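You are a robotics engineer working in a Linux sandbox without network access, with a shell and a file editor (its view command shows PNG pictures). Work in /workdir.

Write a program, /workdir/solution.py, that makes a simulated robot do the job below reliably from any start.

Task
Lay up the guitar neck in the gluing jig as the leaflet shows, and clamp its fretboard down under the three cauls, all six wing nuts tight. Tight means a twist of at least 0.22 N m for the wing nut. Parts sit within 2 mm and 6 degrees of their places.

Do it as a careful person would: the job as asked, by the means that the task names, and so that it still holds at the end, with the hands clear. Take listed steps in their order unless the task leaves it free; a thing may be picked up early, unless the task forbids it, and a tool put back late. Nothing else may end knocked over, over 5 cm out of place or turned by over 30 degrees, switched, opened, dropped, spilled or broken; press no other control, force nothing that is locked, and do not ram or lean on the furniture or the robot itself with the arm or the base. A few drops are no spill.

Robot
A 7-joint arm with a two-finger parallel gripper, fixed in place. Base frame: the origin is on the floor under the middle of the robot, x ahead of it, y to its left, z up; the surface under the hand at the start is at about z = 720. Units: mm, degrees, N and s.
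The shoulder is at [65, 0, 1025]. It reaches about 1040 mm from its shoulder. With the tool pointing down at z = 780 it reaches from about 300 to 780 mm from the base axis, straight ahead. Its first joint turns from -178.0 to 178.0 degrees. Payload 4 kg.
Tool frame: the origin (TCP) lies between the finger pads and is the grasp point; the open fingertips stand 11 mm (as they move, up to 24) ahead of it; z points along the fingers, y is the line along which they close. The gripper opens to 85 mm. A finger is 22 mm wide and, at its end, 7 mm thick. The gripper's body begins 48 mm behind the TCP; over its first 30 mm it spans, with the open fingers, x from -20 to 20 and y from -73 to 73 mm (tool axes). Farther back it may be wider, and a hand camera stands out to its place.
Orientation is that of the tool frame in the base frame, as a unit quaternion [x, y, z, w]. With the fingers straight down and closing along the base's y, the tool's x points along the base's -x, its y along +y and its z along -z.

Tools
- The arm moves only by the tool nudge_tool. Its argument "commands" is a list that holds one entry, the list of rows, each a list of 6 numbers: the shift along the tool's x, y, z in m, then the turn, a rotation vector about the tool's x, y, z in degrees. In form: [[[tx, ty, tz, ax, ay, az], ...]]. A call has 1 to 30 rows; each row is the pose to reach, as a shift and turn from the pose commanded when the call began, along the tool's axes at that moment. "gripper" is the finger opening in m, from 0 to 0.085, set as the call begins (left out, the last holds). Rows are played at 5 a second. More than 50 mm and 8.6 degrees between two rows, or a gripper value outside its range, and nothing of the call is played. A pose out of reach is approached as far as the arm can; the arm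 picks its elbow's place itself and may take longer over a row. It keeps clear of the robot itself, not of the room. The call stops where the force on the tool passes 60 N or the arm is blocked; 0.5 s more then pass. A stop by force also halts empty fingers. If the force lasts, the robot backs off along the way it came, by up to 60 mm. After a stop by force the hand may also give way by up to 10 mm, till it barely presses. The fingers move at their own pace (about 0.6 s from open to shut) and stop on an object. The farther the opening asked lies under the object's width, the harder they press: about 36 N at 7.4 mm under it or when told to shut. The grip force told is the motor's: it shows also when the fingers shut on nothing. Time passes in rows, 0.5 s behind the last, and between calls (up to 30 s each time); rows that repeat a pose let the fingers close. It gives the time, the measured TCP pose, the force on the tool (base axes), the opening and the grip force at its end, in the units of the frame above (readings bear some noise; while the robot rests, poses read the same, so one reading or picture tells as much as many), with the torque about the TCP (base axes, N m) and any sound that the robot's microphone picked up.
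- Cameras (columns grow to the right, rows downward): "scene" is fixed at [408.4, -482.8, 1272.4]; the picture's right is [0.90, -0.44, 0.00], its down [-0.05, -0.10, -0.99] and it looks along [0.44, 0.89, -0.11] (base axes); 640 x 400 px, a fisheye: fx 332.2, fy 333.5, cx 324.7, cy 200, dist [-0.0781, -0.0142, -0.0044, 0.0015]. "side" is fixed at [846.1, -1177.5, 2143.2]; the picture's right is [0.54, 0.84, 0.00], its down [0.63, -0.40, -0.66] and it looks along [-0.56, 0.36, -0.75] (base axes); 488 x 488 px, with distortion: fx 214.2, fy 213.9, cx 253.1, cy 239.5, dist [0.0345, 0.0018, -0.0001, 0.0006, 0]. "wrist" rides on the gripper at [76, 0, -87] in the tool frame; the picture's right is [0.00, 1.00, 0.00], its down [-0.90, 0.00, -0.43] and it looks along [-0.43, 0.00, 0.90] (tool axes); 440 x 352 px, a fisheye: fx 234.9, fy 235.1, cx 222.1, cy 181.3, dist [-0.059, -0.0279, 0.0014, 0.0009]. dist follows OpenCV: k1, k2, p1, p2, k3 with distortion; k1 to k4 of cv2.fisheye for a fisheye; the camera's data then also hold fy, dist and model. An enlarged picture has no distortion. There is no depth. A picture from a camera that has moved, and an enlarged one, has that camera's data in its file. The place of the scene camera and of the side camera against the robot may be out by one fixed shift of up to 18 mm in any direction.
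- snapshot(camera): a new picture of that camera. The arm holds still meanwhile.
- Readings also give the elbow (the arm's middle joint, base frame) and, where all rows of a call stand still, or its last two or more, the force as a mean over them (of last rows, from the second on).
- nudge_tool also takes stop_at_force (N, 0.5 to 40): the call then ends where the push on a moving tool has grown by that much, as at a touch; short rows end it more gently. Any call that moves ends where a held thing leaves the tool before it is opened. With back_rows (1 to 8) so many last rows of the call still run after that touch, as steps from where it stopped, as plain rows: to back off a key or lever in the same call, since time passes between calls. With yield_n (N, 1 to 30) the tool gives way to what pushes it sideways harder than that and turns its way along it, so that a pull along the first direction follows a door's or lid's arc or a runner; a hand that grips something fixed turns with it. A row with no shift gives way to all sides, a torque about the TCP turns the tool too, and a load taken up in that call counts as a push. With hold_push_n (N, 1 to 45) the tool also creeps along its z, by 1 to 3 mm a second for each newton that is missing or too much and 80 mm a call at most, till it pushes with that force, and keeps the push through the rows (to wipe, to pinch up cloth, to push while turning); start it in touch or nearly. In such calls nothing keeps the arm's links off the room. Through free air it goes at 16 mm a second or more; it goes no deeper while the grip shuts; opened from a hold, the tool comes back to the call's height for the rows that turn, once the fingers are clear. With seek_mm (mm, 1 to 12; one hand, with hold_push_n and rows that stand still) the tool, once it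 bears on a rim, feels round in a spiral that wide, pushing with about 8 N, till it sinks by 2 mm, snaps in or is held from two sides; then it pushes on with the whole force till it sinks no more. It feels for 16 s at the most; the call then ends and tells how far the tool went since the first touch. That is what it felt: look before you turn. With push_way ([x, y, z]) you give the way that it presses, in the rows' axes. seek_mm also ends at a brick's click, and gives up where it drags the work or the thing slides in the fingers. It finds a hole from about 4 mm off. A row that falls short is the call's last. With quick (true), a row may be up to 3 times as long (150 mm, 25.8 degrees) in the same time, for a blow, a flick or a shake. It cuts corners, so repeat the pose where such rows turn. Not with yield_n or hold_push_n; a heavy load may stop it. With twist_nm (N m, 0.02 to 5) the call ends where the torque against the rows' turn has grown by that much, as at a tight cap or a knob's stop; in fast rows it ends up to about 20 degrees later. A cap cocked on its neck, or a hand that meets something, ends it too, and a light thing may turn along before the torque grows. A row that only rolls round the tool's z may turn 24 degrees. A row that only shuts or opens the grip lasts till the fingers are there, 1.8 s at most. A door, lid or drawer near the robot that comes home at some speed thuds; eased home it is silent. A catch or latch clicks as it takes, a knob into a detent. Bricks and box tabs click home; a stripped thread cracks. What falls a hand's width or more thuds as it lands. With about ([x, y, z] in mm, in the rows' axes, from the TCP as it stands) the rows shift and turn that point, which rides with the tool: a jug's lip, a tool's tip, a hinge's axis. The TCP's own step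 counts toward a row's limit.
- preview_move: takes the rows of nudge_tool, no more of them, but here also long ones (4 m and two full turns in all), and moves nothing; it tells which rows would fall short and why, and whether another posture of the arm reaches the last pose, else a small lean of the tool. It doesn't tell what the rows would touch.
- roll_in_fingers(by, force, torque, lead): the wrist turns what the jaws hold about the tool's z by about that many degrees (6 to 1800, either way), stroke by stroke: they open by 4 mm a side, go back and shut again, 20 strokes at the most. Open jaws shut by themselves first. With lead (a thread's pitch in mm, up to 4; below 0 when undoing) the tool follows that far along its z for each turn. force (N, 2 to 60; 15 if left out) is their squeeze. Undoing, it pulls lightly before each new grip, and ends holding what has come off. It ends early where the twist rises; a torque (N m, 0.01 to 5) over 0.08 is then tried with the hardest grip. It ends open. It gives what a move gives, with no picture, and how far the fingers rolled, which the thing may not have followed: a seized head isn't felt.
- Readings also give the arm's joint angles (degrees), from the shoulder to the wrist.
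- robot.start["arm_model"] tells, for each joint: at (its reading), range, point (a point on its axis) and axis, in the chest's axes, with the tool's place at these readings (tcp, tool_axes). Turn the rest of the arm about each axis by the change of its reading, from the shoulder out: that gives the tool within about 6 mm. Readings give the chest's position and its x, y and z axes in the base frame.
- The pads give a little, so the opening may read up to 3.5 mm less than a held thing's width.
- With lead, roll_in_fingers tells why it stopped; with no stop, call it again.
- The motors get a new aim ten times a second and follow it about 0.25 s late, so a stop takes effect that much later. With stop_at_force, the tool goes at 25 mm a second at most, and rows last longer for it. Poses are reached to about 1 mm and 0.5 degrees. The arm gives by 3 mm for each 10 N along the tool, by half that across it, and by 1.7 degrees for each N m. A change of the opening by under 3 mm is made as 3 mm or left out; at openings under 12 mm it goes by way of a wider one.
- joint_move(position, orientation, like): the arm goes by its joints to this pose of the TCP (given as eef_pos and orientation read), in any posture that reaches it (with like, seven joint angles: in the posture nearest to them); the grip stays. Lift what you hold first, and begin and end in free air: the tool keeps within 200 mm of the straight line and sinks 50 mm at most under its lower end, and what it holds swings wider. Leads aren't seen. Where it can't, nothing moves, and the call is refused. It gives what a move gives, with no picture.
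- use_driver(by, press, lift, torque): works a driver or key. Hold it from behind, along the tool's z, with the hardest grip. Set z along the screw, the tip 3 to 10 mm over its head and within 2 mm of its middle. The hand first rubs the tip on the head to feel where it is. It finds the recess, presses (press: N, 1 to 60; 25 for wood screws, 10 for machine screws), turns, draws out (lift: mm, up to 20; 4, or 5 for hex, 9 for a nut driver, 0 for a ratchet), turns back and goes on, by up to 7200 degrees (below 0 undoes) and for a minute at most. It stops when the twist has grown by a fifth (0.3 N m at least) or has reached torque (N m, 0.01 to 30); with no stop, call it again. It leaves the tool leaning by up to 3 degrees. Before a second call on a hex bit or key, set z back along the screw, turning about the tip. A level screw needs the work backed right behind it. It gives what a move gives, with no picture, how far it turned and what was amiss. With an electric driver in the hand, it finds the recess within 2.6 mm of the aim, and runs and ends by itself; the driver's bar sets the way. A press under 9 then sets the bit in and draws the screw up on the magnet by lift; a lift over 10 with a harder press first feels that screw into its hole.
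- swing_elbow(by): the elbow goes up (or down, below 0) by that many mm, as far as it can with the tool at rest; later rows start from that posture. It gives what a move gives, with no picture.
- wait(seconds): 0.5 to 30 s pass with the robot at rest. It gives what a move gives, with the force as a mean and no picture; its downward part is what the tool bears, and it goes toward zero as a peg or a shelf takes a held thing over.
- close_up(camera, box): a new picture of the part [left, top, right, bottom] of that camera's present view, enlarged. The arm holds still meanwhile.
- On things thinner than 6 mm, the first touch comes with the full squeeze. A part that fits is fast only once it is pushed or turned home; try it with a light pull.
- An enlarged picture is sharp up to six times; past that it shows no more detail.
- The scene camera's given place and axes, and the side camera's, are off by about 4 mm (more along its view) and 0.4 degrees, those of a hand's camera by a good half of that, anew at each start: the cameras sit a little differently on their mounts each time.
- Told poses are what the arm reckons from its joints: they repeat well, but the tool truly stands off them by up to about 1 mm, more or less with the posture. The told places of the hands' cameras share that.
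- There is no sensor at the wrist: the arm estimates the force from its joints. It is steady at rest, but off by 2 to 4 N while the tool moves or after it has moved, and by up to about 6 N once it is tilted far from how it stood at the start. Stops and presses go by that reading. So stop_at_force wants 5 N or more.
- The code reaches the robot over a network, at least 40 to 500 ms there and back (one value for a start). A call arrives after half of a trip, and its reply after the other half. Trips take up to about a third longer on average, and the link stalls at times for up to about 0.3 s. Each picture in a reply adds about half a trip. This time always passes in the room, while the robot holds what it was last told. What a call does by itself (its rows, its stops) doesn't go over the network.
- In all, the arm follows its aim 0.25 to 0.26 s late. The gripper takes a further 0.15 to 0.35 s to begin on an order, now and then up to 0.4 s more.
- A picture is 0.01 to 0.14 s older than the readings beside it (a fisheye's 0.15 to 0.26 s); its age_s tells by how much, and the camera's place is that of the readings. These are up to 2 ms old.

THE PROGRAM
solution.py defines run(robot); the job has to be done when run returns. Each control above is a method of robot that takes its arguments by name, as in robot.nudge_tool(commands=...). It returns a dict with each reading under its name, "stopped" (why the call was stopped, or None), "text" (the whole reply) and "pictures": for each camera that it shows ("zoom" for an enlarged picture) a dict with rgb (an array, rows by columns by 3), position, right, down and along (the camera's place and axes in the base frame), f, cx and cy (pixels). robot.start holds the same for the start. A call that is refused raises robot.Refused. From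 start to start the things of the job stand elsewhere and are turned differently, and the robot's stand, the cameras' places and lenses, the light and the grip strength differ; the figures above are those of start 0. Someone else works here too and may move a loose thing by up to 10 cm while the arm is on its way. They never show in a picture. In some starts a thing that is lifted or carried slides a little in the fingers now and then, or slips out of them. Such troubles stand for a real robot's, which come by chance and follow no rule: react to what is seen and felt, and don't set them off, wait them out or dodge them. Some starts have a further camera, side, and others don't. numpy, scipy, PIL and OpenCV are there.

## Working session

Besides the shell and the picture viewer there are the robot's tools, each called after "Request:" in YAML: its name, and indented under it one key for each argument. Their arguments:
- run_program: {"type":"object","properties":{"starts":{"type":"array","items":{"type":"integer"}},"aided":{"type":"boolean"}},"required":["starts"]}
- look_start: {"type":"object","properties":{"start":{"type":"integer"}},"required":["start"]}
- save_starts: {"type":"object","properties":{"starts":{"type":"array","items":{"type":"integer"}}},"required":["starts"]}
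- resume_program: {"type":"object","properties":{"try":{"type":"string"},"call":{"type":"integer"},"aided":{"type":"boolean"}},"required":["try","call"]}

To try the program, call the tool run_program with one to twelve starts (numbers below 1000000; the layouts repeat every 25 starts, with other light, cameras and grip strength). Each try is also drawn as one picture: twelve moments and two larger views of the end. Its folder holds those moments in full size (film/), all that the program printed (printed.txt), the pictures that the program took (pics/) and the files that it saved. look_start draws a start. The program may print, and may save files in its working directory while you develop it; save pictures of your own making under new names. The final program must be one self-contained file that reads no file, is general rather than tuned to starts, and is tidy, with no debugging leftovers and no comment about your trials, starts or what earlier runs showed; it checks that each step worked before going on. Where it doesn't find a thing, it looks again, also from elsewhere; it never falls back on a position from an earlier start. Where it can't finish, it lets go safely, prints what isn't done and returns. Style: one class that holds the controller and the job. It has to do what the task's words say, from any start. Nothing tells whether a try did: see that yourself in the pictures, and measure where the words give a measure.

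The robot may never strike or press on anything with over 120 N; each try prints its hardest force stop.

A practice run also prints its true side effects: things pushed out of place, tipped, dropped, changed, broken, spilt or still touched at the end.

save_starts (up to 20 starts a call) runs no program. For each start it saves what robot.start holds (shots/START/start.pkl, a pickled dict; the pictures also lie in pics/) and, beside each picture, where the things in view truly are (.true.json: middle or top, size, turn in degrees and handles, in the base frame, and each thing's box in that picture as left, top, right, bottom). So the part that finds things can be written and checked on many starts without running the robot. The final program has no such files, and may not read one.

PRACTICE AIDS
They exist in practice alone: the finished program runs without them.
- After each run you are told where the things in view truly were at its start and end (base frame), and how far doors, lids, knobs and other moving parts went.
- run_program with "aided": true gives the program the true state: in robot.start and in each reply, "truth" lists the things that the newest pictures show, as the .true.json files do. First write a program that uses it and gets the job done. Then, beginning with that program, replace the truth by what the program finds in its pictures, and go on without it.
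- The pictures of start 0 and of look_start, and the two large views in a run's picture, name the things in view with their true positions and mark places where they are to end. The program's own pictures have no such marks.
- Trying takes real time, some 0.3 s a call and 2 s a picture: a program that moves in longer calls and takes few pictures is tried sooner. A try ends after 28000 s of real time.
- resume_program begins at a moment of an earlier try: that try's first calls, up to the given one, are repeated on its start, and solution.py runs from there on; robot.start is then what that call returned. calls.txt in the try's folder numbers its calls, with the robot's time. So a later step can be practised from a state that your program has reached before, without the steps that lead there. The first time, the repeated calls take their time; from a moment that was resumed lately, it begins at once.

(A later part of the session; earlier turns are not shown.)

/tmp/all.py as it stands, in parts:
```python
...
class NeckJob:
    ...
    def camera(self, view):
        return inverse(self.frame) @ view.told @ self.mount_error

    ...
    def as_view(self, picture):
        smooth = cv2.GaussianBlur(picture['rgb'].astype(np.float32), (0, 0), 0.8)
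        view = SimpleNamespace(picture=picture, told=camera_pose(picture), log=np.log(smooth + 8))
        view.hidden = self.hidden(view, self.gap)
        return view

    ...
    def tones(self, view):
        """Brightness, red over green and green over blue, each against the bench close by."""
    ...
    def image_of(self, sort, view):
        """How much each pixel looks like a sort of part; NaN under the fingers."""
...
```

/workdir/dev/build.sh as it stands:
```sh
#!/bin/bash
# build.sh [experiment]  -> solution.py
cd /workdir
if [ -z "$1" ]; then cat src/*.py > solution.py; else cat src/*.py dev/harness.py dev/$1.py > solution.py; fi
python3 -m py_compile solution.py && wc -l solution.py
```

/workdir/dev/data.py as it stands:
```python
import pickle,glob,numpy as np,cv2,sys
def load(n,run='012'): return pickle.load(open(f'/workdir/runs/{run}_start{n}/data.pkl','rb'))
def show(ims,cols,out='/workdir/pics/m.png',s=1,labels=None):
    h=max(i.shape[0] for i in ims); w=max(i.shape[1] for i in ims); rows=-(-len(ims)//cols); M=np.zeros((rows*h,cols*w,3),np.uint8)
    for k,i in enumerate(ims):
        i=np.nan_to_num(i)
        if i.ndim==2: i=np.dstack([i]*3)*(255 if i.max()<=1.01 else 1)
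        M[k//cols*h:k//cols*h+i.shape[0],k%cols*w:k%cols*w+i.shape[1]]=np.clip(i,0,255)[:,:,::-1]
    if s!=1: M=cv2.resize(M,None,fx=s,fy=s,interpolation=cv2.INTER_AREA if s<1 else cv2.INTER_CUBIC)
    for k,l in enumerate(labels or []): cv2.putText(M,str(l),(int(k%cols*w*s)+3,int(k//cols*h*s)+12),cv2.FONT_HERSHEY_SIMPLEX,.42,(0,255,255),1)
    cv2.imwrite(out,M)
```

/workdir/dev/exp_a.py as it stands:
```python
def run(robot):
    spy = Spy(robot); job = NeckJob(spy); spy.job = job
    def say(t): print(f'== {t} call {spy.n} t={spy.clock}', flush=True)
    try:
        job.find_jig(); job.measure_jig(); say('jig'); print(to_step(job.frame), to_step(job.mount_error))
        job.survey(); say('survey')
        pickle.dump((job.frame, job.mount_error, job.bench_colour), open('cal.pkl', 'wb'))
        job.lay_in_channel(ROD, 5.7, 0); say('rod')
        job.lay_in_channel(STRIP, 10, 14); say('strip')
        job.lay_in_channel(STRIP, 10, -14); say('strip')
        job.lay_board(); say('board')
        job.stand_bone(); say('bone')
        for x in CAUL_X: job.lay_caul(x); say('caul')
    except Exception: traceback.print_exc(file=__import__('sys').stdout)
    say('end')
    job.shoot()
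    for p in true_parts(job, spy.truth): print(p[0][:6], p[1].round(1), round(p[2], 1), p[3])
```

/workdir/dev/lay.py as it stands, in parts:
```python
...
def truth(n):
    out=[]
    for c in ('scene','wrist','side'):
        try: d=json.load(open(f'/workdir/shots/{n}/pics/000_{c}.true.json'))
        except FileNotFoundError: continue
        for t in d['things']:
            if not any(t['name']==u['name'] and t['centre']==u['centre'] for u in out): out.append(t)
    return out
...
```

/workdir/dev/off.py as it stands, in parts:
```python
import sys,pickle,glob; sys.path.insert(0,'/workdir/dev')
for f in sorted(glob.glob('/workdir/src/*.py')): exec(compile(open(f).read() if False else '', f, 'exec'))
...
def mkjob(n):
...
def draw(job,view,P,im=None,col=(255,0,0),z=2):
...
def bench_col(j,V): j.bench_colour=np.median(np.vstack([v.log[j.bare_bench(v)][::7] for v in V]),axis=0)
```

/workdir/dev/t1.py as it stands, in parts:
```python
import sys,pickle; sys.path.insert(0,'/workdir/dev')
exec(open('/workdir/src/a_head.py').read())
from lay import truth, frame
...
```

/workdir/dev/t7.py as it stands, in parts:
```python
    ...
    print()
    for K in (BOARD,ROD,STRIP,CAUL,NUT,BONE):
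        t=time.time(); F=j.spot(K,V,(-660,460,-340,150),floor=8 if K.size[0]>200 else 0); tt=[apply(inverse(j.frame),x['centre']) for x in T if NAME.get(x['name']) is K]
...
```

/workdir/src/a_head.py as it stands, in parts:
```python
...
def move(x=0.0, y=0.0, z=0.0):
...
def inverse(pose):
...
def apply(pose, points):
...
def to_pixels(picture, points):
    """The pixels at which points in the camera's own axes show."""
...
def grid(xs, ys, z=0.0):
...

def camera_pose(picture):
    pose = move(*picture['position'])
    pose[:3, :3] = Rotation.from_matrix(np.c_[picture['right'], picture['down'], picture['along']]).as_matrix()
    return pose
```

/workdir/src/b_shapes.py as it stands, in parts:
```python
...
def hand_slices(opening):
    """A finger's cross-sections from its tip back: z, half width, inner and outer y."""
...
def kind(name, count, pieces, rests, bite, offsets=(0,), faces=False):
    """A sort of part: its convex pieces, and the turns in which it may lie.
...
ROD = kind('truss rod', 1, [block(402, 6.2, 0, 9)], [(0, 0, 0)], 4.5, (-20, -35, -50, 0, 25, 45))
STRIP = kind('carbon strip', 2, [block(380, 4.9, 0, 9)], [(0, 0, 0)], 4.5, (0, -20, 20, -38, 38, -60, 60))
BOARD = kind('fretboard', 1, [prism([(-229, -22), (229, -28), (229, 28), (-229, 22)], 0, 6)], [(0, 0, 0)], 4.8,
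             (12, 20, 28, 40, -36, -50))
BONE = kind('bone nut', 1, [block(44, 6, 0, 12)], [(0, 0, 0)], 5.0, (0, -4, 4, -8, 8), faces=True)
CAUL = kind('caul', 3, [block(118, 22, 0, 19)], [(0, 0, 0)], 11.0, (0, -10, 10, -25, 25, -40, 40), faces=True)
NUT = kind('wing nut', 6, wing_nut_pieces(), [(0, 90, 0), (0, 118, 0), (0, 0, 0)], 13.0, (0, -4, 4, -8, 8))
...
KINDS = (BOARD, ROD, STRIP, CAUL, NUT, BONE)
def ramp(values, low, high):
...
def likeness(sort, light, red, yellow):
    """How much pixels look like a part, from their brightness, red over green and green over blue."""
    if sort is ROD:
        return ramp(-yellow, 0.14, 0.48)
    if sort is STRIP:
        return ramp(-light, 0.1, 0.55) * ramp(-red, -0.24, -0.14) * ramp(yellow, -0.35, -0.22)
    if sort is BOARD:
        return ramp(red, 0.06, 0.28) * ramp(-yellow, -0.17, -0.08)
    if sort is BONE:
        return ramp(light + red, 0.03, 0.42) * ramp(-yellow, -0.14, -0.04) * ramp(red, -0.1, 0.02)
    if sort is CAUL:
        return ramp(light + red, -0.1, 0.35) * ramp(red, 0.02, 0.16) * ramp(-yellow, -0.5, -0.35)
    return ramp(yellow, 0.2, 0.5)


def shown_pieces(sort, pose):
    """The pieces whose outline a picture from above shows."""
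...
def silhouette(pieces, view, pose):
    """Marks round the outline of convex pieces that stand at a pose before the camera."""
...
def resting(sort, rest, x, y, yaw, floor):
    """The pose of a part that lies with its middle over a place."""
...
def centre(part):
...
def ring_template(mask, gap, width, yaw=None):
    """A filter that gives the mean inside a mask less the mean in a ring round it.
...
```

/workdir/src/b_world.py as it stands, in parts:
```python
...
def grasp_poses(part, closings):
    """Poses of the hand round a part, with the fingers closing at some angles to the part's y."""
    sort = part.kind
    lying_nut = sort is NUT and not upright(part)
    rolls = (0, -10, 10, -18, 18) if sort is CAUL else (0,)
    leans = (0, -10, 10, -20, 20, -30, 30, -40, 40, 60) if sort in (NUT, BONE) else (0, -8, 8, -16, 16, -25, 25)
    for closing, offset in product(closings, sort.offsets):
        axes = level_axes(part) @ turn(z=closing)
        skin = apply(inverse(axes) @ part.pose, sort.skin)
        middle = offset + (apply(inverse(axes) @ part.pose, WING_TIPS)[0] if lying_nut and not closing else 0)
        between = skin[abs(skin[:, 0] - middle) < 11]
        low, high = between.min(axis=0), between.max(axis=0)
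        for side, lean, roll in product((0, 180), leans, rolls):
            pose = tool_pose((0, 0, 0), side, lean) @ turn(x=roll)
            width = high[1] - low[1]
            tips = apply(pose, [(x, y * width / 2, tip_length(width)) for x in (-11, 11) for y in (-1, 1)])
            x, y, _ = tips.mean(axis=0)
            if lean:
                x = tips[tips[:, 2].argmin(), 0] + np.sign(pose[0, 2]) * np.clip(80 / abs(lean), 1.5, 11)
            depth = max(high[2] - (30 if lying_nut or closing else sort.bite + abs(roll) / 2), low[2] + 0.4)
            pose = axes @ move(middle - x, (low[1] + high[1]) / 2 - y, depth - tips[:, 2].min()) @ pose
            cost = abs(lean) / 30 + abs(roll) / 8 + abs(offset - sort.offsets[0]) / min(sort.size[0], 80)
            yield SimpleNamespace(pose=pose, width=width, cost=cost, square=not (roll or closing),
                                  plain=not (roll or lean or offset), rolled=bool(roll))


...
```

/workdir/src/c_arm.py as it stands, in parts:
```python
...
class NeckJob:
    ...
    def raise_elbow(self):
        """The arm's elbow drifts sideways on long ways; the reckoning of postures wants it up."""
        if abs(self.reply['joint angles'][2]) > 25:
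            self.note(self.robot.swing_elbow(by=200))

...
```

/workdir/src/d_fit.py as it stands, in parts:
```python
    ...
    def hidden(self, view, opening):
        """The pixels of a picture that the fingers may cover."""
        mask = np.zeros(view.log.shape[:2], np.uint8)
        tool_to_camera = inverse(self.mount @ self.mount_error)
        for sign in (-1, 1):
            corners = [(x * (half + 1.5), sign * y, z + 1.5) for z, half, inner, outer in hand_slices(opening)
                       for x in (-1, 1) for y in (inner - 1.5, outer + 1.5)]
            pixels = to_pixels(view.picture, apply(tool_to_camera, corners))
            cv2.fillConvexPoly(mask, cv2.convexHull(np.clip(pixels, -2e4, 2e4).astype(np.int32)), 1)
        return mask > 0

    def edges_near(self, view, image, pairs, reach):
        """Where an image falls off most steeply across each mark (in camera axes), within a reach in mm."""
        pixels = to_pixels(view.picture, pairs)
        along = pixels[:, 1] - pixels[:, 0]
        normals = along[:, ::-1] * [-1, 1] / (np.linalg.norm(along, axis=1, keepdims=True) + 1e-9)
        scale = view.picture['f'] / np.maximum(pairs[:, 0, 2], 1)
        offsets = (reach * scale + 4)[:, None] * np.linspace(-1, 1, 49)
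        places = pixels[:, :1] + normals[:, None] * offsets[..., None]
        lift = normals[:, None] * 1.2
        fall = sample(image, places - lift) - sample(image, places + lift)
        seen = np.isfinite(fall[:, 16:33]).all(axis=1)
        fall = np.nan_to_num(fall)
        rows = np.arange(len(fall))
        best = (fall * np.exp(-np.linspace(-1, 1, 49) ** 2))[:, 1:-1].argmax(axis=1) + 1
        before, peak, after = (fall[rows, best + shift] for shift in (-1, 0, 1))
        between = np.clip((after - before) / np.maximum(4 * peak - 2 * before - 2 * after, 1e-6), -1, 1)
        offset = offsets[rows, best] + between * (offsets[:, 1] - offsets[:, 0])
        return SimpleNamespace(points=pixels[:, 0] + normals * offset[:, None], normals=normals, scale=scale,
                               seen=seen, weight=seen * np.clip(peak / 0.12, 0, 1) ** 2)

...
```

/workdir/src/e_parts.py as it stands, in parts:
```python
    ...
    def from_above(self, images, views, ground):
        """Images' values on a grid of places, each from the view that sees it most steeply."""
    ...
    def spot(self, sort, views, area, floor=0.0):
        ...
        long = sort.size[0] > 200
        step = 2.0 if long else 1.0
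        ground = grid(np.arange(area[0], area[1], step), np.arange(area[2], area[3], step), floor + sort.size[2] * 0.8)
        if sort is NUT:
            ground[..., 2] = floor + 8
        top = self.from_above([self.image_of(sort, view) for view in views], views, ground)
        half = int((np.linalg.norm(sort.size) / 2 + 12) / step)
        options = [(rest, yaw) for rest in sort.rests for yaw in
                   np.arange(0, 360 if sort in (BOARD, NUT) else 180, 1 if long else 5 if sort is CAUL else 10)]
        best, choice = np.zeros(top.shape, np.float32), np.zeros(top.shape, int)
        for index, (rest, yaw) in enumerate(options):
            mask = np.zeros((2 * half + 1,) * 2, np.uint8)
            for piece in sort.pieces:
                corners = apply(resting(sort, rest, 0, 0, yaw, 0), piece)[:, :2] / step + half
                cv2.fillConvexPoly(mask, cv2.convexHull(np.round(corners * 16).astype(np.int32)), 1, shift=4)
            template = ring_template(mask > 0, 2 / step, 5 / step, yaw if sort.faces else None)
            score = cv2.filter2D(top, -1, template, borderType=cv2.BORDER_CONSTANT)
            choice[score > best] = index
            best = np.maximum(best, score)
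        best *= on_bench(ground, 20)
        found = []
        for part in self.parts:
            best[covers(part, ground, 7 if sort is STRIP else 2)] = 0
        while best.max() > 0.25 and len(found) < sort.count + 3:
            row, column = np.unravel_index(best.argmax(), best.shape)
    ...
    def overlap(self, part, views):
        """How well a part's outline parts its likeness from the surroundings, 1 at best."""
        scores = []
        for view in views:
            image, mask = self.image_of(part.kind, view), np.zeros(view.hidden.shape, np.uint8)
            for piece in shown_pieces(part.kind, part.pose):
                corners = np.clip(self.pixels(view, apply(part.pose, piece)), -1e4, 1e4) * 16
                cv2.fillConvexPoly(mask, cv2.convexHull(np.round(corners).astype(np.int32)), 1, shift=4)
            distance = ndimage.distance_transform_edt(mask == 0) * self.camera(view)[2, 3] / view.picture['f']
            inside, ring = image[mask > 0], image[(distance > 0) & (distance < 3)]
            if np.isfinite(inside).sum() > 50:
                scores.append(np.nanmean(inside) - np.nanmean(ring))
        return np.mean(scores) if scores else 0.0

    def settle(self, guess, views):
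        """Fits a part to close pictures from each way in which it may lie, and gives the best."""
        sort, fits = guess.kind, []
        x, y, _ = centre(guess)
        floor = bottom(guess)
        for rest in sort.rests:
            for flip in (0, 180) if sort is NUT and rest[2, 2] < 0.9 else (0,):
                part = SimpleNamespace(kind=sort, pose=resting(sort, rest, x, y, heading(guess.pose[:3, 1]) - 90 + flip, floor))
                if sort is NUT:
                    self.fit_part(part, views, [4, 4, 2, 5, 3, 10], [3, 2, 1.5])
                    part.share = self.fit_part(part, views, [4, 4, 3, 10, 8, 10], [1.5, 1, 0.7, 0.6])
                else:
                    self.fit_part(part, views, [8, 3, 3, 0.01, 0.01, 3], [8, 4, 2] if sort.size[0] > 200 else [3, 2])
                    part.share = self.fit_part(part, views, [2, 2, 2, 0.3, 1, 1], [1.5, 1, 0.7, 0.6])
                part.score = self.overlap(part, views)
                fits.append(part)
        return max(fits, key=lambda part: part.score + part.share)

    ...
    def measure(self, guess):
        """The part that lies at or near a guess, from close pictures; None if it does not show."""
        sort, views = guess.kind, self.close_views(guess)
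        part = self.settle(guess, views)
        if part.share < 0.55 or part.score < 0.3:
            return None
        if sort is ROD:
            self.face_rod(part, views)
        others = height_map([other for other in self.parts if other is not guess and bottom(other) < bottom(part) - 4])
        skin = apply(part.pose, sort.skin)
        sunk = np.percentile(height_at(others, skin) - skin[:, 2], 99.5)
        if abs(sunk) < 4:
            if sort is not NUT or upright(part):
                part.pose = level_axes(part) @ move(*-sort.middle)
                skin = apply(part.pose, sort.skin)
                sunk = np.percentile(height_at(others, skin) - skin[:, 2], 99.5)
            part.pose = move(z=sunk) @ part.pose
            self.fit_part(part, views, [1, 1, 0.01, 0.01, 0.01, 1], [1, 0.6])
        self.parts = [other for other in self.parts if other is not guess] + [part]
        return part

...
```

View /workdir/pics/m.png

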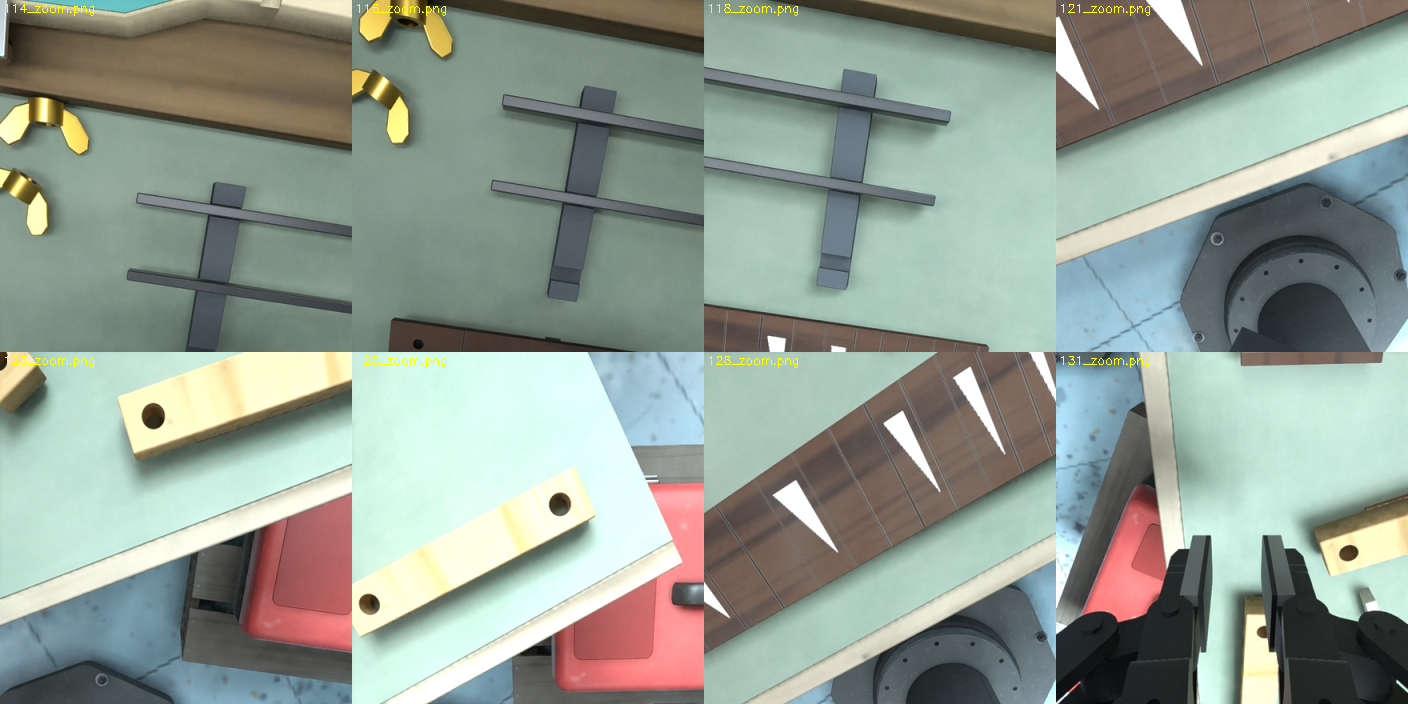

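```bash
cd /workdir && df -h . | tail -1; du -sh runs; cat runs/013_start0/pics/116_zoom.json | head -c 600; echo; cat >> dev/harness.py <<'E'
def record(job, spy):
    """Keeps every view, and the arguments of settle and of last looks, in rec.pkl."""
    out = open('rec.pkl', 'wb'); count = [0]
    def put(**k): pickle.dump(dict(k, call=spy.n, frame=job.frame, err=job.mount_error, bench=job.bench_colour), out); out.flush()
    shoot, settle, spot, fit_part = job.shoot, job.settle, job.spot, job.fit_part; depth = [0]
    def s(*a, **k):
        v = shoot(*a, **k); v.id = count[0]; count[0] += 1
        p = dict(v.picture); p['rgb'] = cv2.imencode('.png', p['rgb'])[1]
        put(what='view', id=v.id, picture=p, gap=job.gap, tool=job.measured, truth=spy.truth, held=job.held and (job.held.part.kind.name, job.held.grip)); return v
    def se(guess, views):
        pose = guess.pose; depth[0] += 1; r = settle(guess, views); depth[0] -= 1
        put(what='settle', kind=guess.kind.name, pose=pose, views=[v.id for v in views], result=r.pose, share=r.share, score=r.score)
        print(f'  [{spy.n}] settle {guess.kind.name} at {centre(r).round(1)} tilt {np.degrees(np.arccos(min(r.pose[2,2],1))):.0f} share {r.share:.2f} score {r.score:.2f}'); return r
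    def sp(sort, views, area, *a):
        r = spot(sort, views, area, *a); put(what='spot', kind=sort.name, views=[v.id for v in views], found=[(p.pose, p.score) for p in r]); return r
    def fp(part, views, *a):
        pose = part.pose; r = fit_part(part, views, *a)
        if not depth[0]: put(what='fit', kind=part.kind.name, pose=pose, views=[v.id for v in views], result=part.pose, share=r, args=a)
        return r
    job.shoot, job.settle, job.spot, job.fit_part = s, se, sp, fp
E
sed -i 's/spy.job = job$/spy.job = job; record(job, spy)/' dev/exp_a.py
cat >> dev/off.py <<'E'

BYNAME={k.name:k for k in KINDS}
class Rec:
    def __init__(s,run):
        s.dir=glob.glob(f'/workdir/runs/{run}*')[0]; s.n=int(s.dir.split('start')[1]); s.items=[]; f=open(s.dir+'/rec.pkl','rb')
        while True:
            try: s.items.append(pickle.load(f))
            except Exception: break
        s.V={i['id']:i for i in s.items if i['what']=='view'}; s.j=mkjob(s.n); s.j.mount=move(75.5,-.4,-86.8)@move(*-s.j.mount[:3,3])@s.j.mount
    def at(s,i): s.j.frame,s.j.mount_error,s.j.bench_colour=i['frame'],i['err'],i['bench']; return s.j
    def view(s,k):
        i=s.V[k]; p=dict(i['picture']); p['rgb']=cv2.imdecode(p['rgb'],1); s.j.gap=i['gap']; return s.j.as_view(p)
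    def of(s,what,kind=None): return [i for i in s.items if i['what']==what and (kind is None or i.get('kind','').startswith(kind))]
def outline(j,v,p,z=1):
    P=silhouette(shown_pieces(p.kind,p.pose),v,inverse(j.camera(v))@p.pose); return draw(j,v,apply(p.pose,P[:,0]),z=z)
E
cat > dev/t14.py <<'E'
exec(open('/workdir/dev/off.py').read())
import json
j=mkjob(0); j.frame,j.mount_error,j.bench_colour=pickle.load(open('/workdir/runs/013_start0/cal.pkl','rb')); ims=[]
for k in (112,114,116,118):
    p=json.load(open(f'/workdir/runs/013_start0/pics/{k}_zoom.json')); p['rgb']=cv2.imread(f'/workdir/runs/013_start0/pics/{k}_zoom.png')[:,:,::-1].copy(); v=j.as_view(p)
    part=SimpleNamespace(kind=STRIP,pose=move(-75,-96,8.5) if k<115 else move(-75,-130.4,8.5))
    l,r,y=j.tones(v); ims+=[outline(j,v,part),j.image_of(STRIP,v),np.clip(r-y,0,.5)*2,np.clip(-l,0,1)]
show(ims,4,s=.7)
E
python3 dev/t14.py
```

```text
/dev/vda        252G  1.9G   80G   3% /
478M	runs
{"position": [214.8, 501.0, 946.8], "right": [0.8117, -0.5841, 0.0008], "down": [-0.5629, -0.7819, 0.2677], "along": [-0.1556, -0.2177, -0.9636], "f": 587.2, "cx": 221.9, "cy": 423.7, "age_s": 0.208}
```

View /workdir/pics/m.png

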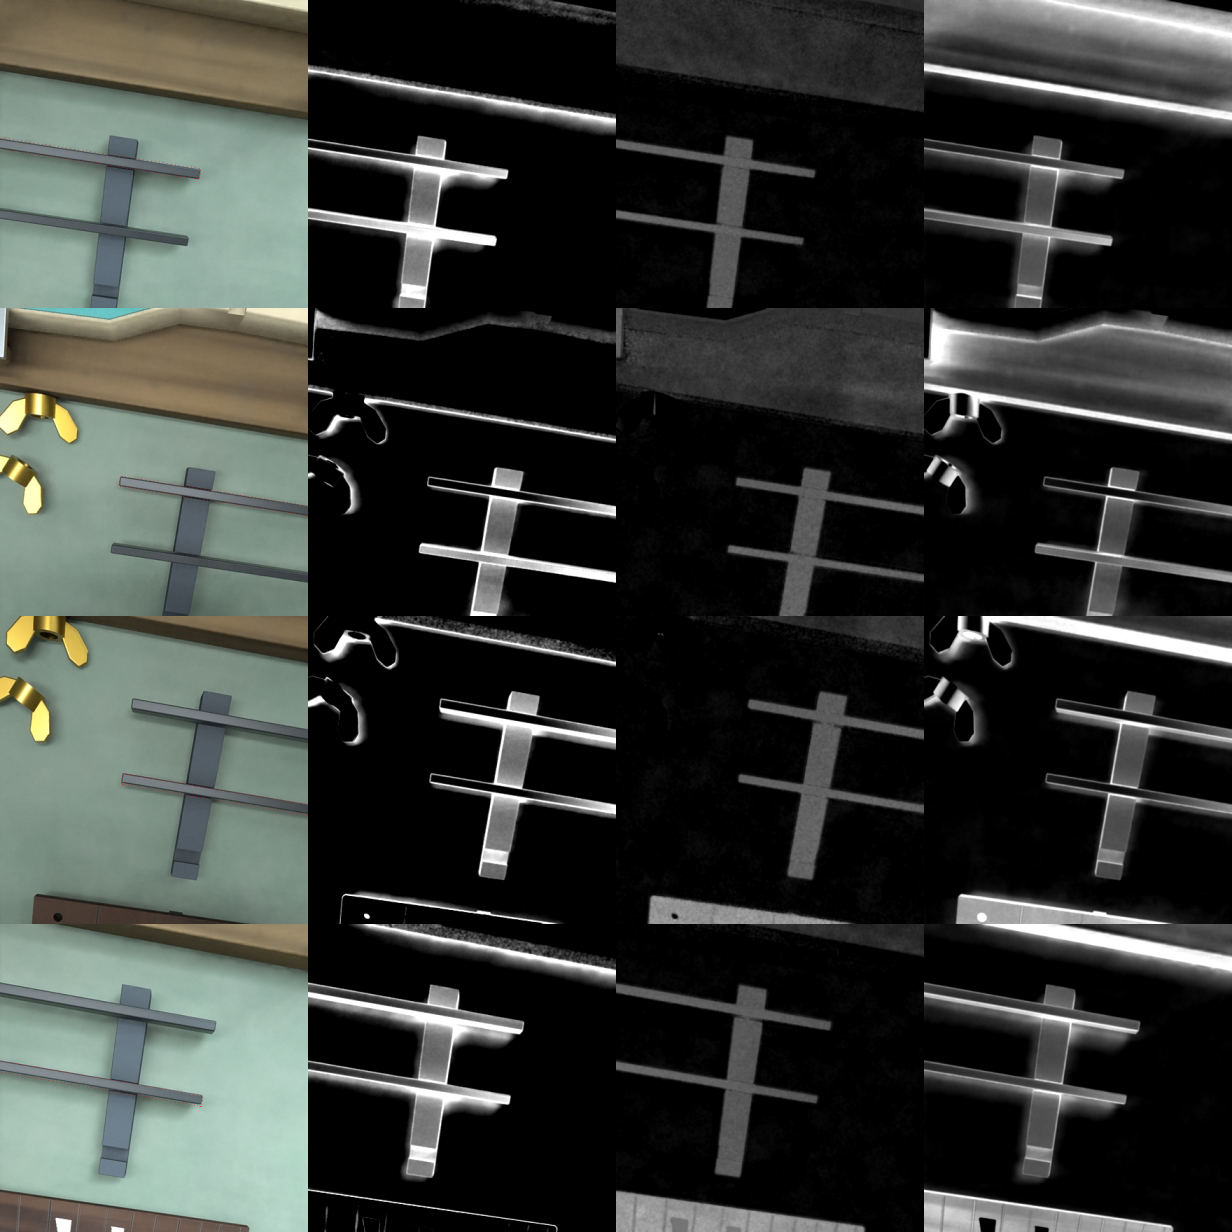

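```bash
cd /workdir && cat > dev/ed.py <<'E'
def sub(f,a,b,c=1):
    f='/workdir/src/'+f if '/' not in f else f
    s=open(f).read(); assert a in s,(f,a); open(f,'w').write(s.replace(a,b,c))
def between(f,a,b,new):
    f='/workdir/src/'+f if '/' not in f else f
    s=open(f).read(); i=s.index(a); k=s.index(b,i) if b else len(s); open(f,'w').write(s[:i]+new+s[k:])
E
python3 - <<'E'
exec(open('/workdir/dev/ed.py').read())
sub('b_shapes.py','return ramp(-light, 0.1, 0.55) * ramp(-red, -0.24, -0.14) * ramp(yellow, -0.35, -0.22)',
 'grey = ramp(-red, -0.26, -0.18) * ramp(yellow, -0.35, -0.24) * ramp(-yellow, -0.03, 0.04)\n        return ramp(red - yellow, 0.04, 0.19) * grey * ramp(-light, -0.45, -0.3)')
sub('c_arm.py',"[2]) > 25","[2]) > 40")
sub('e_parts.py','if part.share < 0.55 or part.score < 0.3:','if part.share < 0.6 or part.score < 0.4:')
sub('b_shapes.py','5.0, (0, -4, 4, -8, 8), faces','5.0, (0, -4, 4, -8, 8, -11, 11, -13, 13), faces')
sub('b_world.py','''        low, high = between.min(axis=0), between.max(axis=0)
''','''        if not len(between):
            continue
        low, high = between.min(axis=0), between.max(axis=0)
''')
sub('/workdir/dev/t7.py','for K in (BOARD,ROD,STRIP,CAUL,NUT,BONE):','for K in (BOARD,ROD,STRIP):')
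E
python3 dev/t7.py 0 1 2 3 4 5 > /tmp/a.txt 2>&1 & python3 dev/t7.py 6 7 8 9 10 11 > /tmp/b.txt 2>&1; wait; cat /tmp/a.txt /tmp/b.txt | grep -o 'carbo.*'; python3 dev/t12.py 8; dev/build.sh exp_a
```

```text
carbo 0.50 0.39:3 0.27:X(-470,-288) |
carbo 0.43 0.34 0.32:X(-470,-288) |
carbo 0.40 0.32 |
carbo 0.45 0.38 0.26:X(-470,-288) |
carbo 0.47 0.38 |
carbo 0.47 0.40 0.28:X(-470,-288) |
carbo 0.51 0.41 0.30:X(424,-50) |
carbo 0.52 0.43:X(4,-276) 0.32:X(-394,-290) |
carbo 0.47 0.35 |
carbo 0.46 0.43 |
carbo 0.40 0.31:4 0.26:X(-470,-288) |
carbo 0.44 0.38 |
start 8
   bone  UP c2.8 x0 l10>10 o14 w44
   wing  UP c2.8 x9 l30>59 o14 w38 | LIE c0.7 x3 l10>9 o14 w38 | UP c3.2 x12 l40>49 o14 w38 | UP c4.0 x12 l40>51 o14 w38 | UP c2.3 x12 l40>51 o14 w38 | LIE c1.3 x1 l10>10 o14 w31
   time 17
1283 solution.py
```

```bash
cd /workdir && cat > dev/t15.py <<'E'
exec(open('/workdir/dev/off.py').read())
cal=pickle.load(open('/workdir/dev/cal.pkl','rb')); ims=[]
for n in (1,7,10):
    d=load(n); j=mkjob(n); j.frame,j.mount_error=cal[n]; V=[j.as_view(d[f'sur{k}']['picture']) for k in range(8)]; bench_col(j,V)
    print([apply(inverse(j.frame),t['centre']) for t in truth(n) if 'strip' in t['name']])
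    v=V[6]; l,r,y=j.tones(v); ims+=[v.picture['rgb'],j.image_of(STRIP,v),np.clip(r-y,0,.5)*2]
show(ims,3,s=.8)
E
python3 dev/t15.py
```

```text
[array([ -75.22, -129.83,   12.65]), array([-75.29, -95.89,  12.63])]
[array([ -74.99, -128.56,   13.14]), array([  27.05, -275.49,    5.38])]
[array([ -74.43, -129.65,   12.89]), array([-74.44, -95.71,  12.88])]
```

View /workdir/pics/m.png

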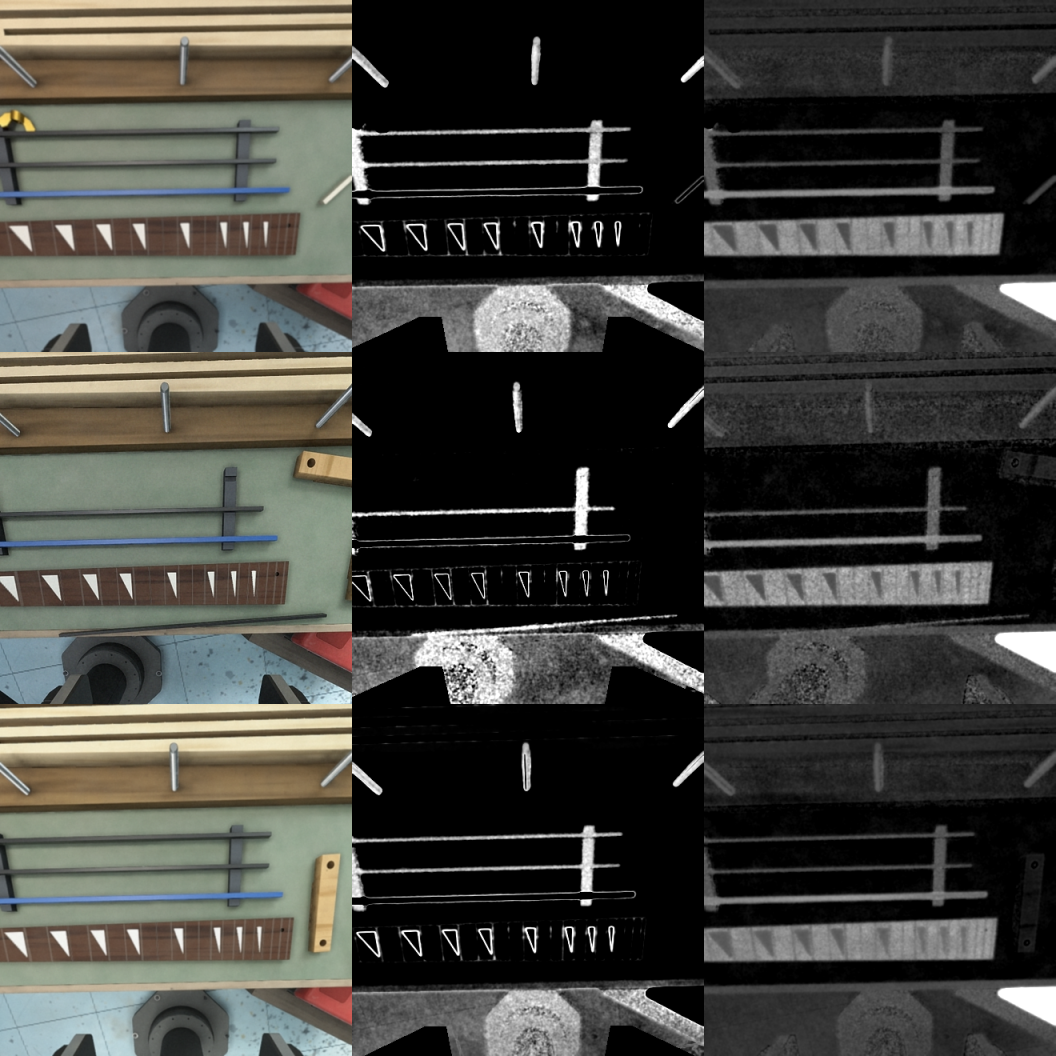

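```bash
cd /workdir && python3 - <<'E'
exec(open('/workdir/dev/ed.py').read())
sub('b_shapes.py','grey = ramp(-red, -0.26, -0.18) * ramp(yellow, -0.35, -0.24)','grey = ramp(red, -0.05, 0.0) * ramp(-red, -0.26, -0.18) * ramp(yellow, -0.35, -0.24)')
sub('b_shapes.py','ramp(red - yellow, 0.04, 0.19)','ramp(red - yellow, 0.04, 0.16)')
sub('e_parts.py','''            mask = np.zeros((2 * half + 1,) * 2, np.uint8)
            for piece in sort.pieces:
                corners = apply(resting(sort, rest, 0, 0, yaw, 0), piece)[:, :2] / step + half
                cv2.fillConvexPoly(mask, cv2.convexHull(np.round(corners * 16).astype(np.int32)), 1, shift=4)
            template = ring_template(mask > 0, 2 / step, 5 / step, yaw if sort.faces else None)
''','''            pose = resting(sort, rest, 0, 0, yaw, 0)
            outlines = [(apply(pose, piece)[:, :2] / step + half) * 3 for piece in sort.pieces]
            mask = filled(outlines, (6 * half + 1,) * 2)[::3, ::3]
            template = ring_template(mask, 2 / step, 5 / step, yaw if sort.faces else None)
''')
sub('e_parts.py','''            image, mask = self.image_of(part.kind, view), np.zeros(view.hidden.shape, np.uint8)
            for piece in shown_pieces(part.kind, part.pose):
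                corners = np.clip(self.pixels(view, apply(part.pose, piece)), -1e4, 1e4) * 16
                cv2.fillConvexPoly(mask, cv2.convexHull(np.round(corners).astype(np.int32)), 1, shift=4)
            distance = ndimage.distance_transform_edt(mask == 0) * self.camera(view)[2, 3] / view.picture['f']
            inside, ring = image[mask > 0], image[(distance > 0) & (distance < 3)]
''','''            image = self.image_of(part.kind, view)
            mask = filled([self.pixels(view, apply(part.pose, piece)) for piece in shown_pieces(part.kind, part.pose)], image.shape)
            distance = ndimage.distance_transform_edt(~mask) * self.camera(view)[2, 3] / view.picture['f']
            inside, ring = image[mask], image[(distance > 0) & (distance < 3)]
''')
between('d_fit.py','        mask = np.zeros(view.log','    def edges_near','''        finger = np.array([(x * (half + 1.5), y, z + 1.5) for z, half, inner, outer in hand_slices(opening)
                           for x in (-1, 1) for y in (inner - 1.5, outer + 1.5)])
        return filled([to_pixels(view.picture, apply(inverse(self.mount @ self.mount_error), finger * [1, sign, 1]))
                       for sign in (-1, 1)], view.log.shape[:2])

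''')
sub('a_head.py','def camera_pose(','''def filled(outlines, shape):
    """A mask of the convex hulls of some sets of pixels."""
    mask = np.zeros(shape, np.uint8)
    for pixels in outlines:
        cv2.fillConvexPoly(mask, cv2.convexHull(np.round(np.clip(pixels, -2e4, 2e4) * 16).astype(np.int32)), 1, shift=4)
    return mask > 0


def camera_pose(''')
sub('e_parts.py','1 if long else 5 if','0.75 if long else 5 if')
sub('e_parts.py','''[8, 4, 2] if sort.size[0] > 200 else [3, 2])
''','''[6, 4, 2] if sort.size[0] > 200 else [3, 2])
                    if sort.size[0] > 200:
                        self.find_ends(part, views)
''')
sub('e_parts.py','    def settle(','''    def find_ends(self, part, views):
        """Slides a long part's pose along its length until both its ends lie on the ends that show."""
        sort, half = part.kind, int(part.kind.size[0] / 2)
        top = apply(part.pose, grid(np.arange(-half - 40, half + 41), np.linspace(-0.3, 0.3, 5) * sort.size[1], sort.size[2]))
        profile = np.nan_to_num(self.from_above([self.image_of(sort, view) - 0.4 for view in views], views, top)).mean(axis=0)
        match = np.convolve(profile, np.ones(2 * half + 1), 'valid')
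        part.pose = part.pose @ move(x=match.argmax() - 40)

    def settle(''')
E
python3 dev/t7.py 0 1 2 3 4 5 > /tmp/a.txt 2>&1 & python3 dev/t7.py 6 7 8 9 10 11 > /tmp/b.txt 2>&1; wait; cat /tmp/a.txt /tmp/b.txt | grep fretb; dev/build.sh exp_a
```

```text
   fretb 0.86 0.28:X(232,-268) |   truss 0.77:8 |   carbo 0.59 0.48:3 0.36:X(-470,-288) |
   fretb 0.83 0.31:X(232,-298) |   truss 0.82:11 |   carbo 0.54 0.46:X(-468,-286) 0.42 |
   fretb 0.83 0.29:X(234,-270) |   truss 0.75:8 |   carbo 0.51 0.39 0.35:X(-468,-286) |
   fretb 0.84 0.31:X(230,-302) |   truss 0.83:10 |   carbo 0.55 0.47 0.40:X(-394,-286) |
   fretb 0.85 0.31:X(234,-272) |   truss 0.77:10 |   carbo 0.57 0.47 0.29:X(-438,-288) |
   fretb 0.85 0.28:X(230,-304) |   truss 0.79:9 |   carbo 0.57 0.49 0.34:X(-402,-288) |
   fretb 0.85 0.30:X(230,-300) |   truss 0.83:9 |   carbo 0.61 0.50 0.34:X(-454,-286) |
   fretb 0.86 0.30:X(232,-298) |   truss 0.86:9 |   carbo 0.60 0.59 0.34:X(-440,-288) |
   fretb 0.83 0.29:X(234,-270) |   truss 0.79:10 |   carbo 0.58 0.44 0.37:X(-420,-286) |
   fretb 0.86 0.32:X(230,-300) |   truss 0.84:9 |   carbo 0.56 0.53 0.31:X(-276,-288) |
   fretb 0.84 0.30:X(232,-298) |   truss 0.85:8 |   carbo 0.50 0.39:X(-426,-286) 0.38:4 |
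   fretb 0.85 0.30:X(234,-270) |   truss 0.82:8 |   carbo 0.58:3 0.48 0.25:X(-228,-288) |
1294 solution.py
```

```bash
cd /workdir && python3 - <<'E'
exec(open('/workdir/dev/ed.py').read())
sub('b_shapes.py','ramp(-light, -0.45, -0.3)','ramp(-light, -0.25, 0.15)')
E
python3 dev/t7.py 0 1 2 3 4 5 > /tmp/a.txt 2>&1 & python3 dev/t7.py 6 7 8 9 10 11 > /tmp/b.txt 2>&1; wait; cat /tmp/a.txt /tmp/b.txt | grep -o 'carbo.*'; dev/build.sh exp_a
```

```text
carbo 0.58 0.48:3 0.27:X(-150,-290) |
carbo 0.53 0.42 0.25:X(112,-290) |
carbo 0.47 0.39 |
carbo 0.55 0.47 0.28:X(166,-292) |
carbo 0.57 0.47 0.25:X(132,-294) |
carbo 0.53 0.49 0.26:X(-402,-288) |
carbo 0.59 0.50 0.34:X(116,-290) |
carbo 0.61 0.59 0.28:X(-386,-290) |
carbo 0.57 0.44 0.32:X(118,-290) |
carbo 0.55 0.53 0.25:X(-102,-290) |
carbo 0.49 0.38:4 |
carbo 0.62:4 0.48 0.27:X(120,-290) |
1294 solution.py
```

Request:
run_program:
  starts: [0,7]
  aided: true

```text
start 0: the program ran to its end; ended at 322 s after 139 calls; force stops 0; side effects: none; picture: runs/014_start0/film.png
truly, at the start (base frame, mm): truss rod middle [316.0, 358.0, 733.0], turned -45.0 degrees; carbon strip middle [340.0, 382.0, 733.0], turned -45.0 degrees; carbon strip middle [364.0, 407.0, 733.0], turned -45.0 degrees; slotted fretboard middle [277.0, 319.0, 731.0], turned -45.0 degrees; bone nut middle [574.0, 91.0, 726.0], turned -114.0 degrees; cork-faced caul middle [554.0, 14.0, 729.0], turned 42.0 degrees; cork-faced caul middle [536.0, 155.0, 729.0], turned -26.0 degrees; cork-faced caul middle [668.0, 133.0, 729.0], turned 85.0 degrees; wing nut middle [216.0, 589.0, 727.0], turned -43.0 degrees; wing nut middle [186.0, 574.0, 727.0], turned -74.0 degrees; wing nut middle [9.0, 744.0, 727.0], turned -24.0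 degrees; wing nut middle [48.0, 678.0, 727.0], turned -17.0 degrees; wing nut middle [-15.0, 605.0, 727.0], turned -32.0 degrees; wing nut middle [137.0, 751.0, 727.0], turned 84.0 degrees
truly, at the end (base frame, mm): truss rod middle [483.0, 424.0, 755.0], turned -45.0 degrees; carbon strip middle [482.0, 405.0, 755.0], turned 135.0 degrees; carbon strip middle [502.0, 425.0, 755.0], turned 135.0 degrees; slotted fretboard middle [491.0, 416.0, 763.0], turned -45.0 degrees; bone nut middle [563.0, 65.0, 726.0], turned 62.0 degrees; cork-faced caul middle [554.0, 14.0, 729.0], turned 42.0 degrees; cork-faced caul middle [536.0, 155.0, 729.0], turned -26.0 degrees; cork-faced caul middle [668.0, 133.0, 729.0], turned 85.0 degrees; wing nut middle [-15.0, 605.0, 727.0], turned -32.0 degrees
truly, parts that move: tool box lid turns from 0 (shut) to 105 (open) degrees: -0 at the start, -0 to -0 on the way, -0 at the end
== jig call 28 t=62.1
[ 4.84828860e+02  4.21703119e+02  7.19645914e+02  1.66550949e-02
  1.83487059e-02 -4.50083534e+01] [-0.70905698  2.72852035 -3.94314875 -0.19456905 -0.02576586  0.1488019 ]
== survey call 44 t=83.1
  [48] settle truss rod at [ -66.  -163.9   10.7] tilt 0 share 0.91 score 0.87
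   last look 0.88 [-0.   -0.03 -0.    0.    0.   -0.02]
   along 4 1.11 [-4.6, 3.4, -2.4]
   end [-0.49  0.56  4.49 -0.1   0.19 -0.02] [-5.0, -1.2, 2.7]
   feel [np.float64(39.98), np.float64(40.12)]
== rod call 65 t=150.9
  [69] settle carbon strip at [-75.2 -96.   11. ] tilt 0 share 0.90 score 0.61
   last look 1.0 [ 0.    0.13 -0.   -0.   -0.   -0.04]
   along 4 1.54 [-3.5, 0.1, 1.1]
   end [-0.21 -0.4   4.92 -0.25  0.04 -0.02] [0.2, -1.0, 3.3]
   feel [np.float64(39.98), np.float64(40.12)]
== strip call 87 t=205.9
  [91] settle carbon strip at [ -75.2 -130.    10.9] tilt 1 share 0.90 score 0.64
   last look 0.89 [ 0.   -0.12 -0.    0.    0.    0.07]
   along 4 1.99 [-3.0, 1.1, -0.2]
   end [-0.8  -0.52  4.9   0.1  -0.19 -0.02] [-1.4, -2.6, 4.4]
   feel [np.float64(39.89), np.float64(40.22)]
== strip call 109 t=261.9
  [113] settle fretboard at [ -75.2 -220.2   10.1] tilt 0 share 1.00 score 0.90
   last look 1.0 [-0.01  0.2   0.    0.   -0.    0.01]
   poke 0.0 0.0 0.0 0.91 [0.9, -2.0, -1.7]
   down 0.18 [-0.3, -3.0, 2.5]
   feel [np.float64(45.97), np.float64(46.13)]
== board call 129 t=304.5
  [133] settle bone nut at [ 297.  -170.7    7.2] tilt 0 share 0.96 score 0.77
   last look 1.0 [-0.29  0.39  0.   -0.    0.    0.01]
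Traceback (most recent call last):
  File "solution.py", line 1289, in run
    job.stand_bone(); say('bone')
    ~~~~~~~~~~~~~~^^
  File "solution.py", line 1217, in stand_bone
    goal = self.fetch(BONE, [move(-224.8, 0, 37) @ turn(z=yaw) for yaw in (90, -90)], 5.0)
  File "solution.py", line 1135, in fetch
    self.take(part, plan.grasp)
    ~~~~~~~~~^^^^^^^^^^^^^^^^^^
  File "solution.py", line 1103, in take
    self.rise(25)
    ~~~~~~~~~^^^^
  File "solution.py", line 1066, in rise
    raise Trouble('the hand was held back as it rose')
<run_path>.Trouble: the hand was held back as it rose
== end call 138 t=321.7
truss  [-2.9  0.3 35.4] 0.0 0
carbon [  9.8 -13.8  35.4] -180.0 0
carbon [ 9.8 14.5 35.4] -180.0 0
slotte [ 8.4  0.3 43.4] 0.0 0
bone n [ 307.5 -196.9    6.5] 107.0 180
cork-f [ 337.2 -239.3    9.5] 87.0 0
cork-f [ 224.8 -152.4    9.5] 19.0 0
cork-f [333.7 -74.6   9.5] 130.0 0
wing n [-483.  -223.9    7.2] 13.0 90

start 7: the program ran to its end; ended at 146 s after 66 calls; force stops 0; side effects: none; picture: runs/014_start7/film.png
truly, at the start (base frame, mm): truss rod middle [493.0, 182.0, 733.0], turned -45.0 degrees; carbon strip middle [517.0, 206.0, 733.0], turned -45.0 degrees; carbon strip middle [485.0, 30.0, 725.0], turned -42.0 degrees; slotted fretboard middle [453.0, 142.0, 731.0], turned -45.0 degrees; bone nut middle [868.0, -34.0, 726.0], turned 4.0 degrees; cork-faced caul middle [747.0, 30.0, 729.0], turned -143.0 degrees; cork-faced caul middle [710.0, -66.0, 729.0], turned -46.0 degrees; cork-faced caul middle [784.0, -97.0, 729.0], turned -45.0 degrees; wing nut middle [204.0, 318.0, 727.0], turned -106.0 degrees; wing nut middle [163.0, 539.0, 727.0], turned 37.0 degrees; wing nut middle [345.0, 414.0, 727.0],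 turned 55.0 degrees; wing nut middle [116.0, 508.0, 727.0], turned 36.0 degrees; wing nut middle [379.0, 609.0, 727.0], turned -107.0 degrees; wing nut middle [88.0, 434.0, 727.0], turned -28.0 degrees
truly, at the end (base frame, mm): truss rod middle [660.0, 247.0, 755.0], turned -45.0 degrees; carbon strip middle [517.0, 206.0, 733.0], turned -45.0 degrees; carbon strip middle [485.0, 30.0, 725.0], turned -42.0 degrees; slotted fretboard middle [453.0, 142.0, 731.0], turned -45.0 degrees; bone nut middle [868.0, -34.0, 726.0], turned 4.0 degrees; cork-faced caul middle [747.0, 30.0, 729.0], turned -143.0 degrees; cork-faced caul middle [710.0, -66.0, 729.0], turned -46.0 degrees; cork-faced caul middle [784.0, -97.0, 729.0], turned -45.0 degrees; wing nut middle [204.0, 318.0, 727.0], turned -106.0 degrees; wing nut middle [163.0, 539.0, 727.0], turned 37.0 degrees; wing nut middle [345.0, 414.0, 727.0], turned 55.0 degrees; wing nut middle [116.0, 508.0, 727.0], turned 36.0 degrees; wing nut middle [379.0, 609.0, 727.0], turned -107.0 degrees; leaflet middle [810.0, 390.0, 853.0], turned -45.0 degrees
== jig call 27 t=57.4
[ 6.60975170e+02  2.43588106e+02  7.19096844e+02 -1.60872189e-02
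 -2.96940916e-02 -4.50355180e+01] [ 0.49938258  0.99161226  2.37629094  0.08021897 -0.17255827 -0.01037616]
== survey call 43 t=78.0
  [47] settle truss rod at [ -65.9 -164.    10.2] tilt 0 share 0.91 score 0.87
   last look 0.91 [ 0.    0.19 -0.   -0.    0.   -0.  ]
   along 4 1.45 [-3.1, 3.8, -1.0]
   end [ 0.39  0.71  4.02  0.11  0.08 -0.1 ] [2.2, 1.7, 0.4]
Traceback (most recent call last):
  File "solution.py", line 1285, in run
    job.lay_in_channel(ROD, 5.7, 0); say('rod')
    ~~~~~~~~~~~~~~~~~~^^^^^^^^^^^^^
  File "solution.py", line 1189, in lay_in_channel
    print('   feel', [round(self.feel(x + along, y, NECK_TOP), 2) for along in (-175, 175)])
                            ~~~~~~~~~^^^^^^^^^^^^^^^^^^^^^^^^
  File "solution.py", line 1071, in feel
    self.travel(move(z=16) @ pose, gripper=0.0)
    ~~~~~~~~~~~^^^^^^^^^^^^^^^^^^^^^^^^^^^^^^^^
  File "solution.py", line 555, in travel
    raise Trouble('the arm did not reach its goal')
<run_path>.Trouble: the arm did not reach its goal
== end call 65 t=146.0
truss  [-3.1  1.7 35.9] 0.0 0
carbon [ -75.1 -128.4   13.9] 0.0 0
carbon [  26.8 -275.4    5.9] 3.0 0
slotte [ -75.1 -218.9   11.9] 0.0 0
bone n [342.7 -49.7   6.7] 49.0 0
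cork-f [211.9 -90.1   9.8] -98.0 0
cork-f [ 253.7 -184.1    9.7] -1.0 0
cork-f [ 327.9 -153.6    9.7] 0.0 0
wing n [-375.6 -270.7    8.1] -61.0 90
wing n [-560.9 -143.6    8.2] 82.0 90
wing n [-343.9 -103.1    8.1] 100.0 90
wing n [-572.2 -198.7    8.2] 81.0 90
wing n [-457.8   58.7    8.2] -62.0 90
leafle [  1.8 208.9 133.9] 0.0 0
```

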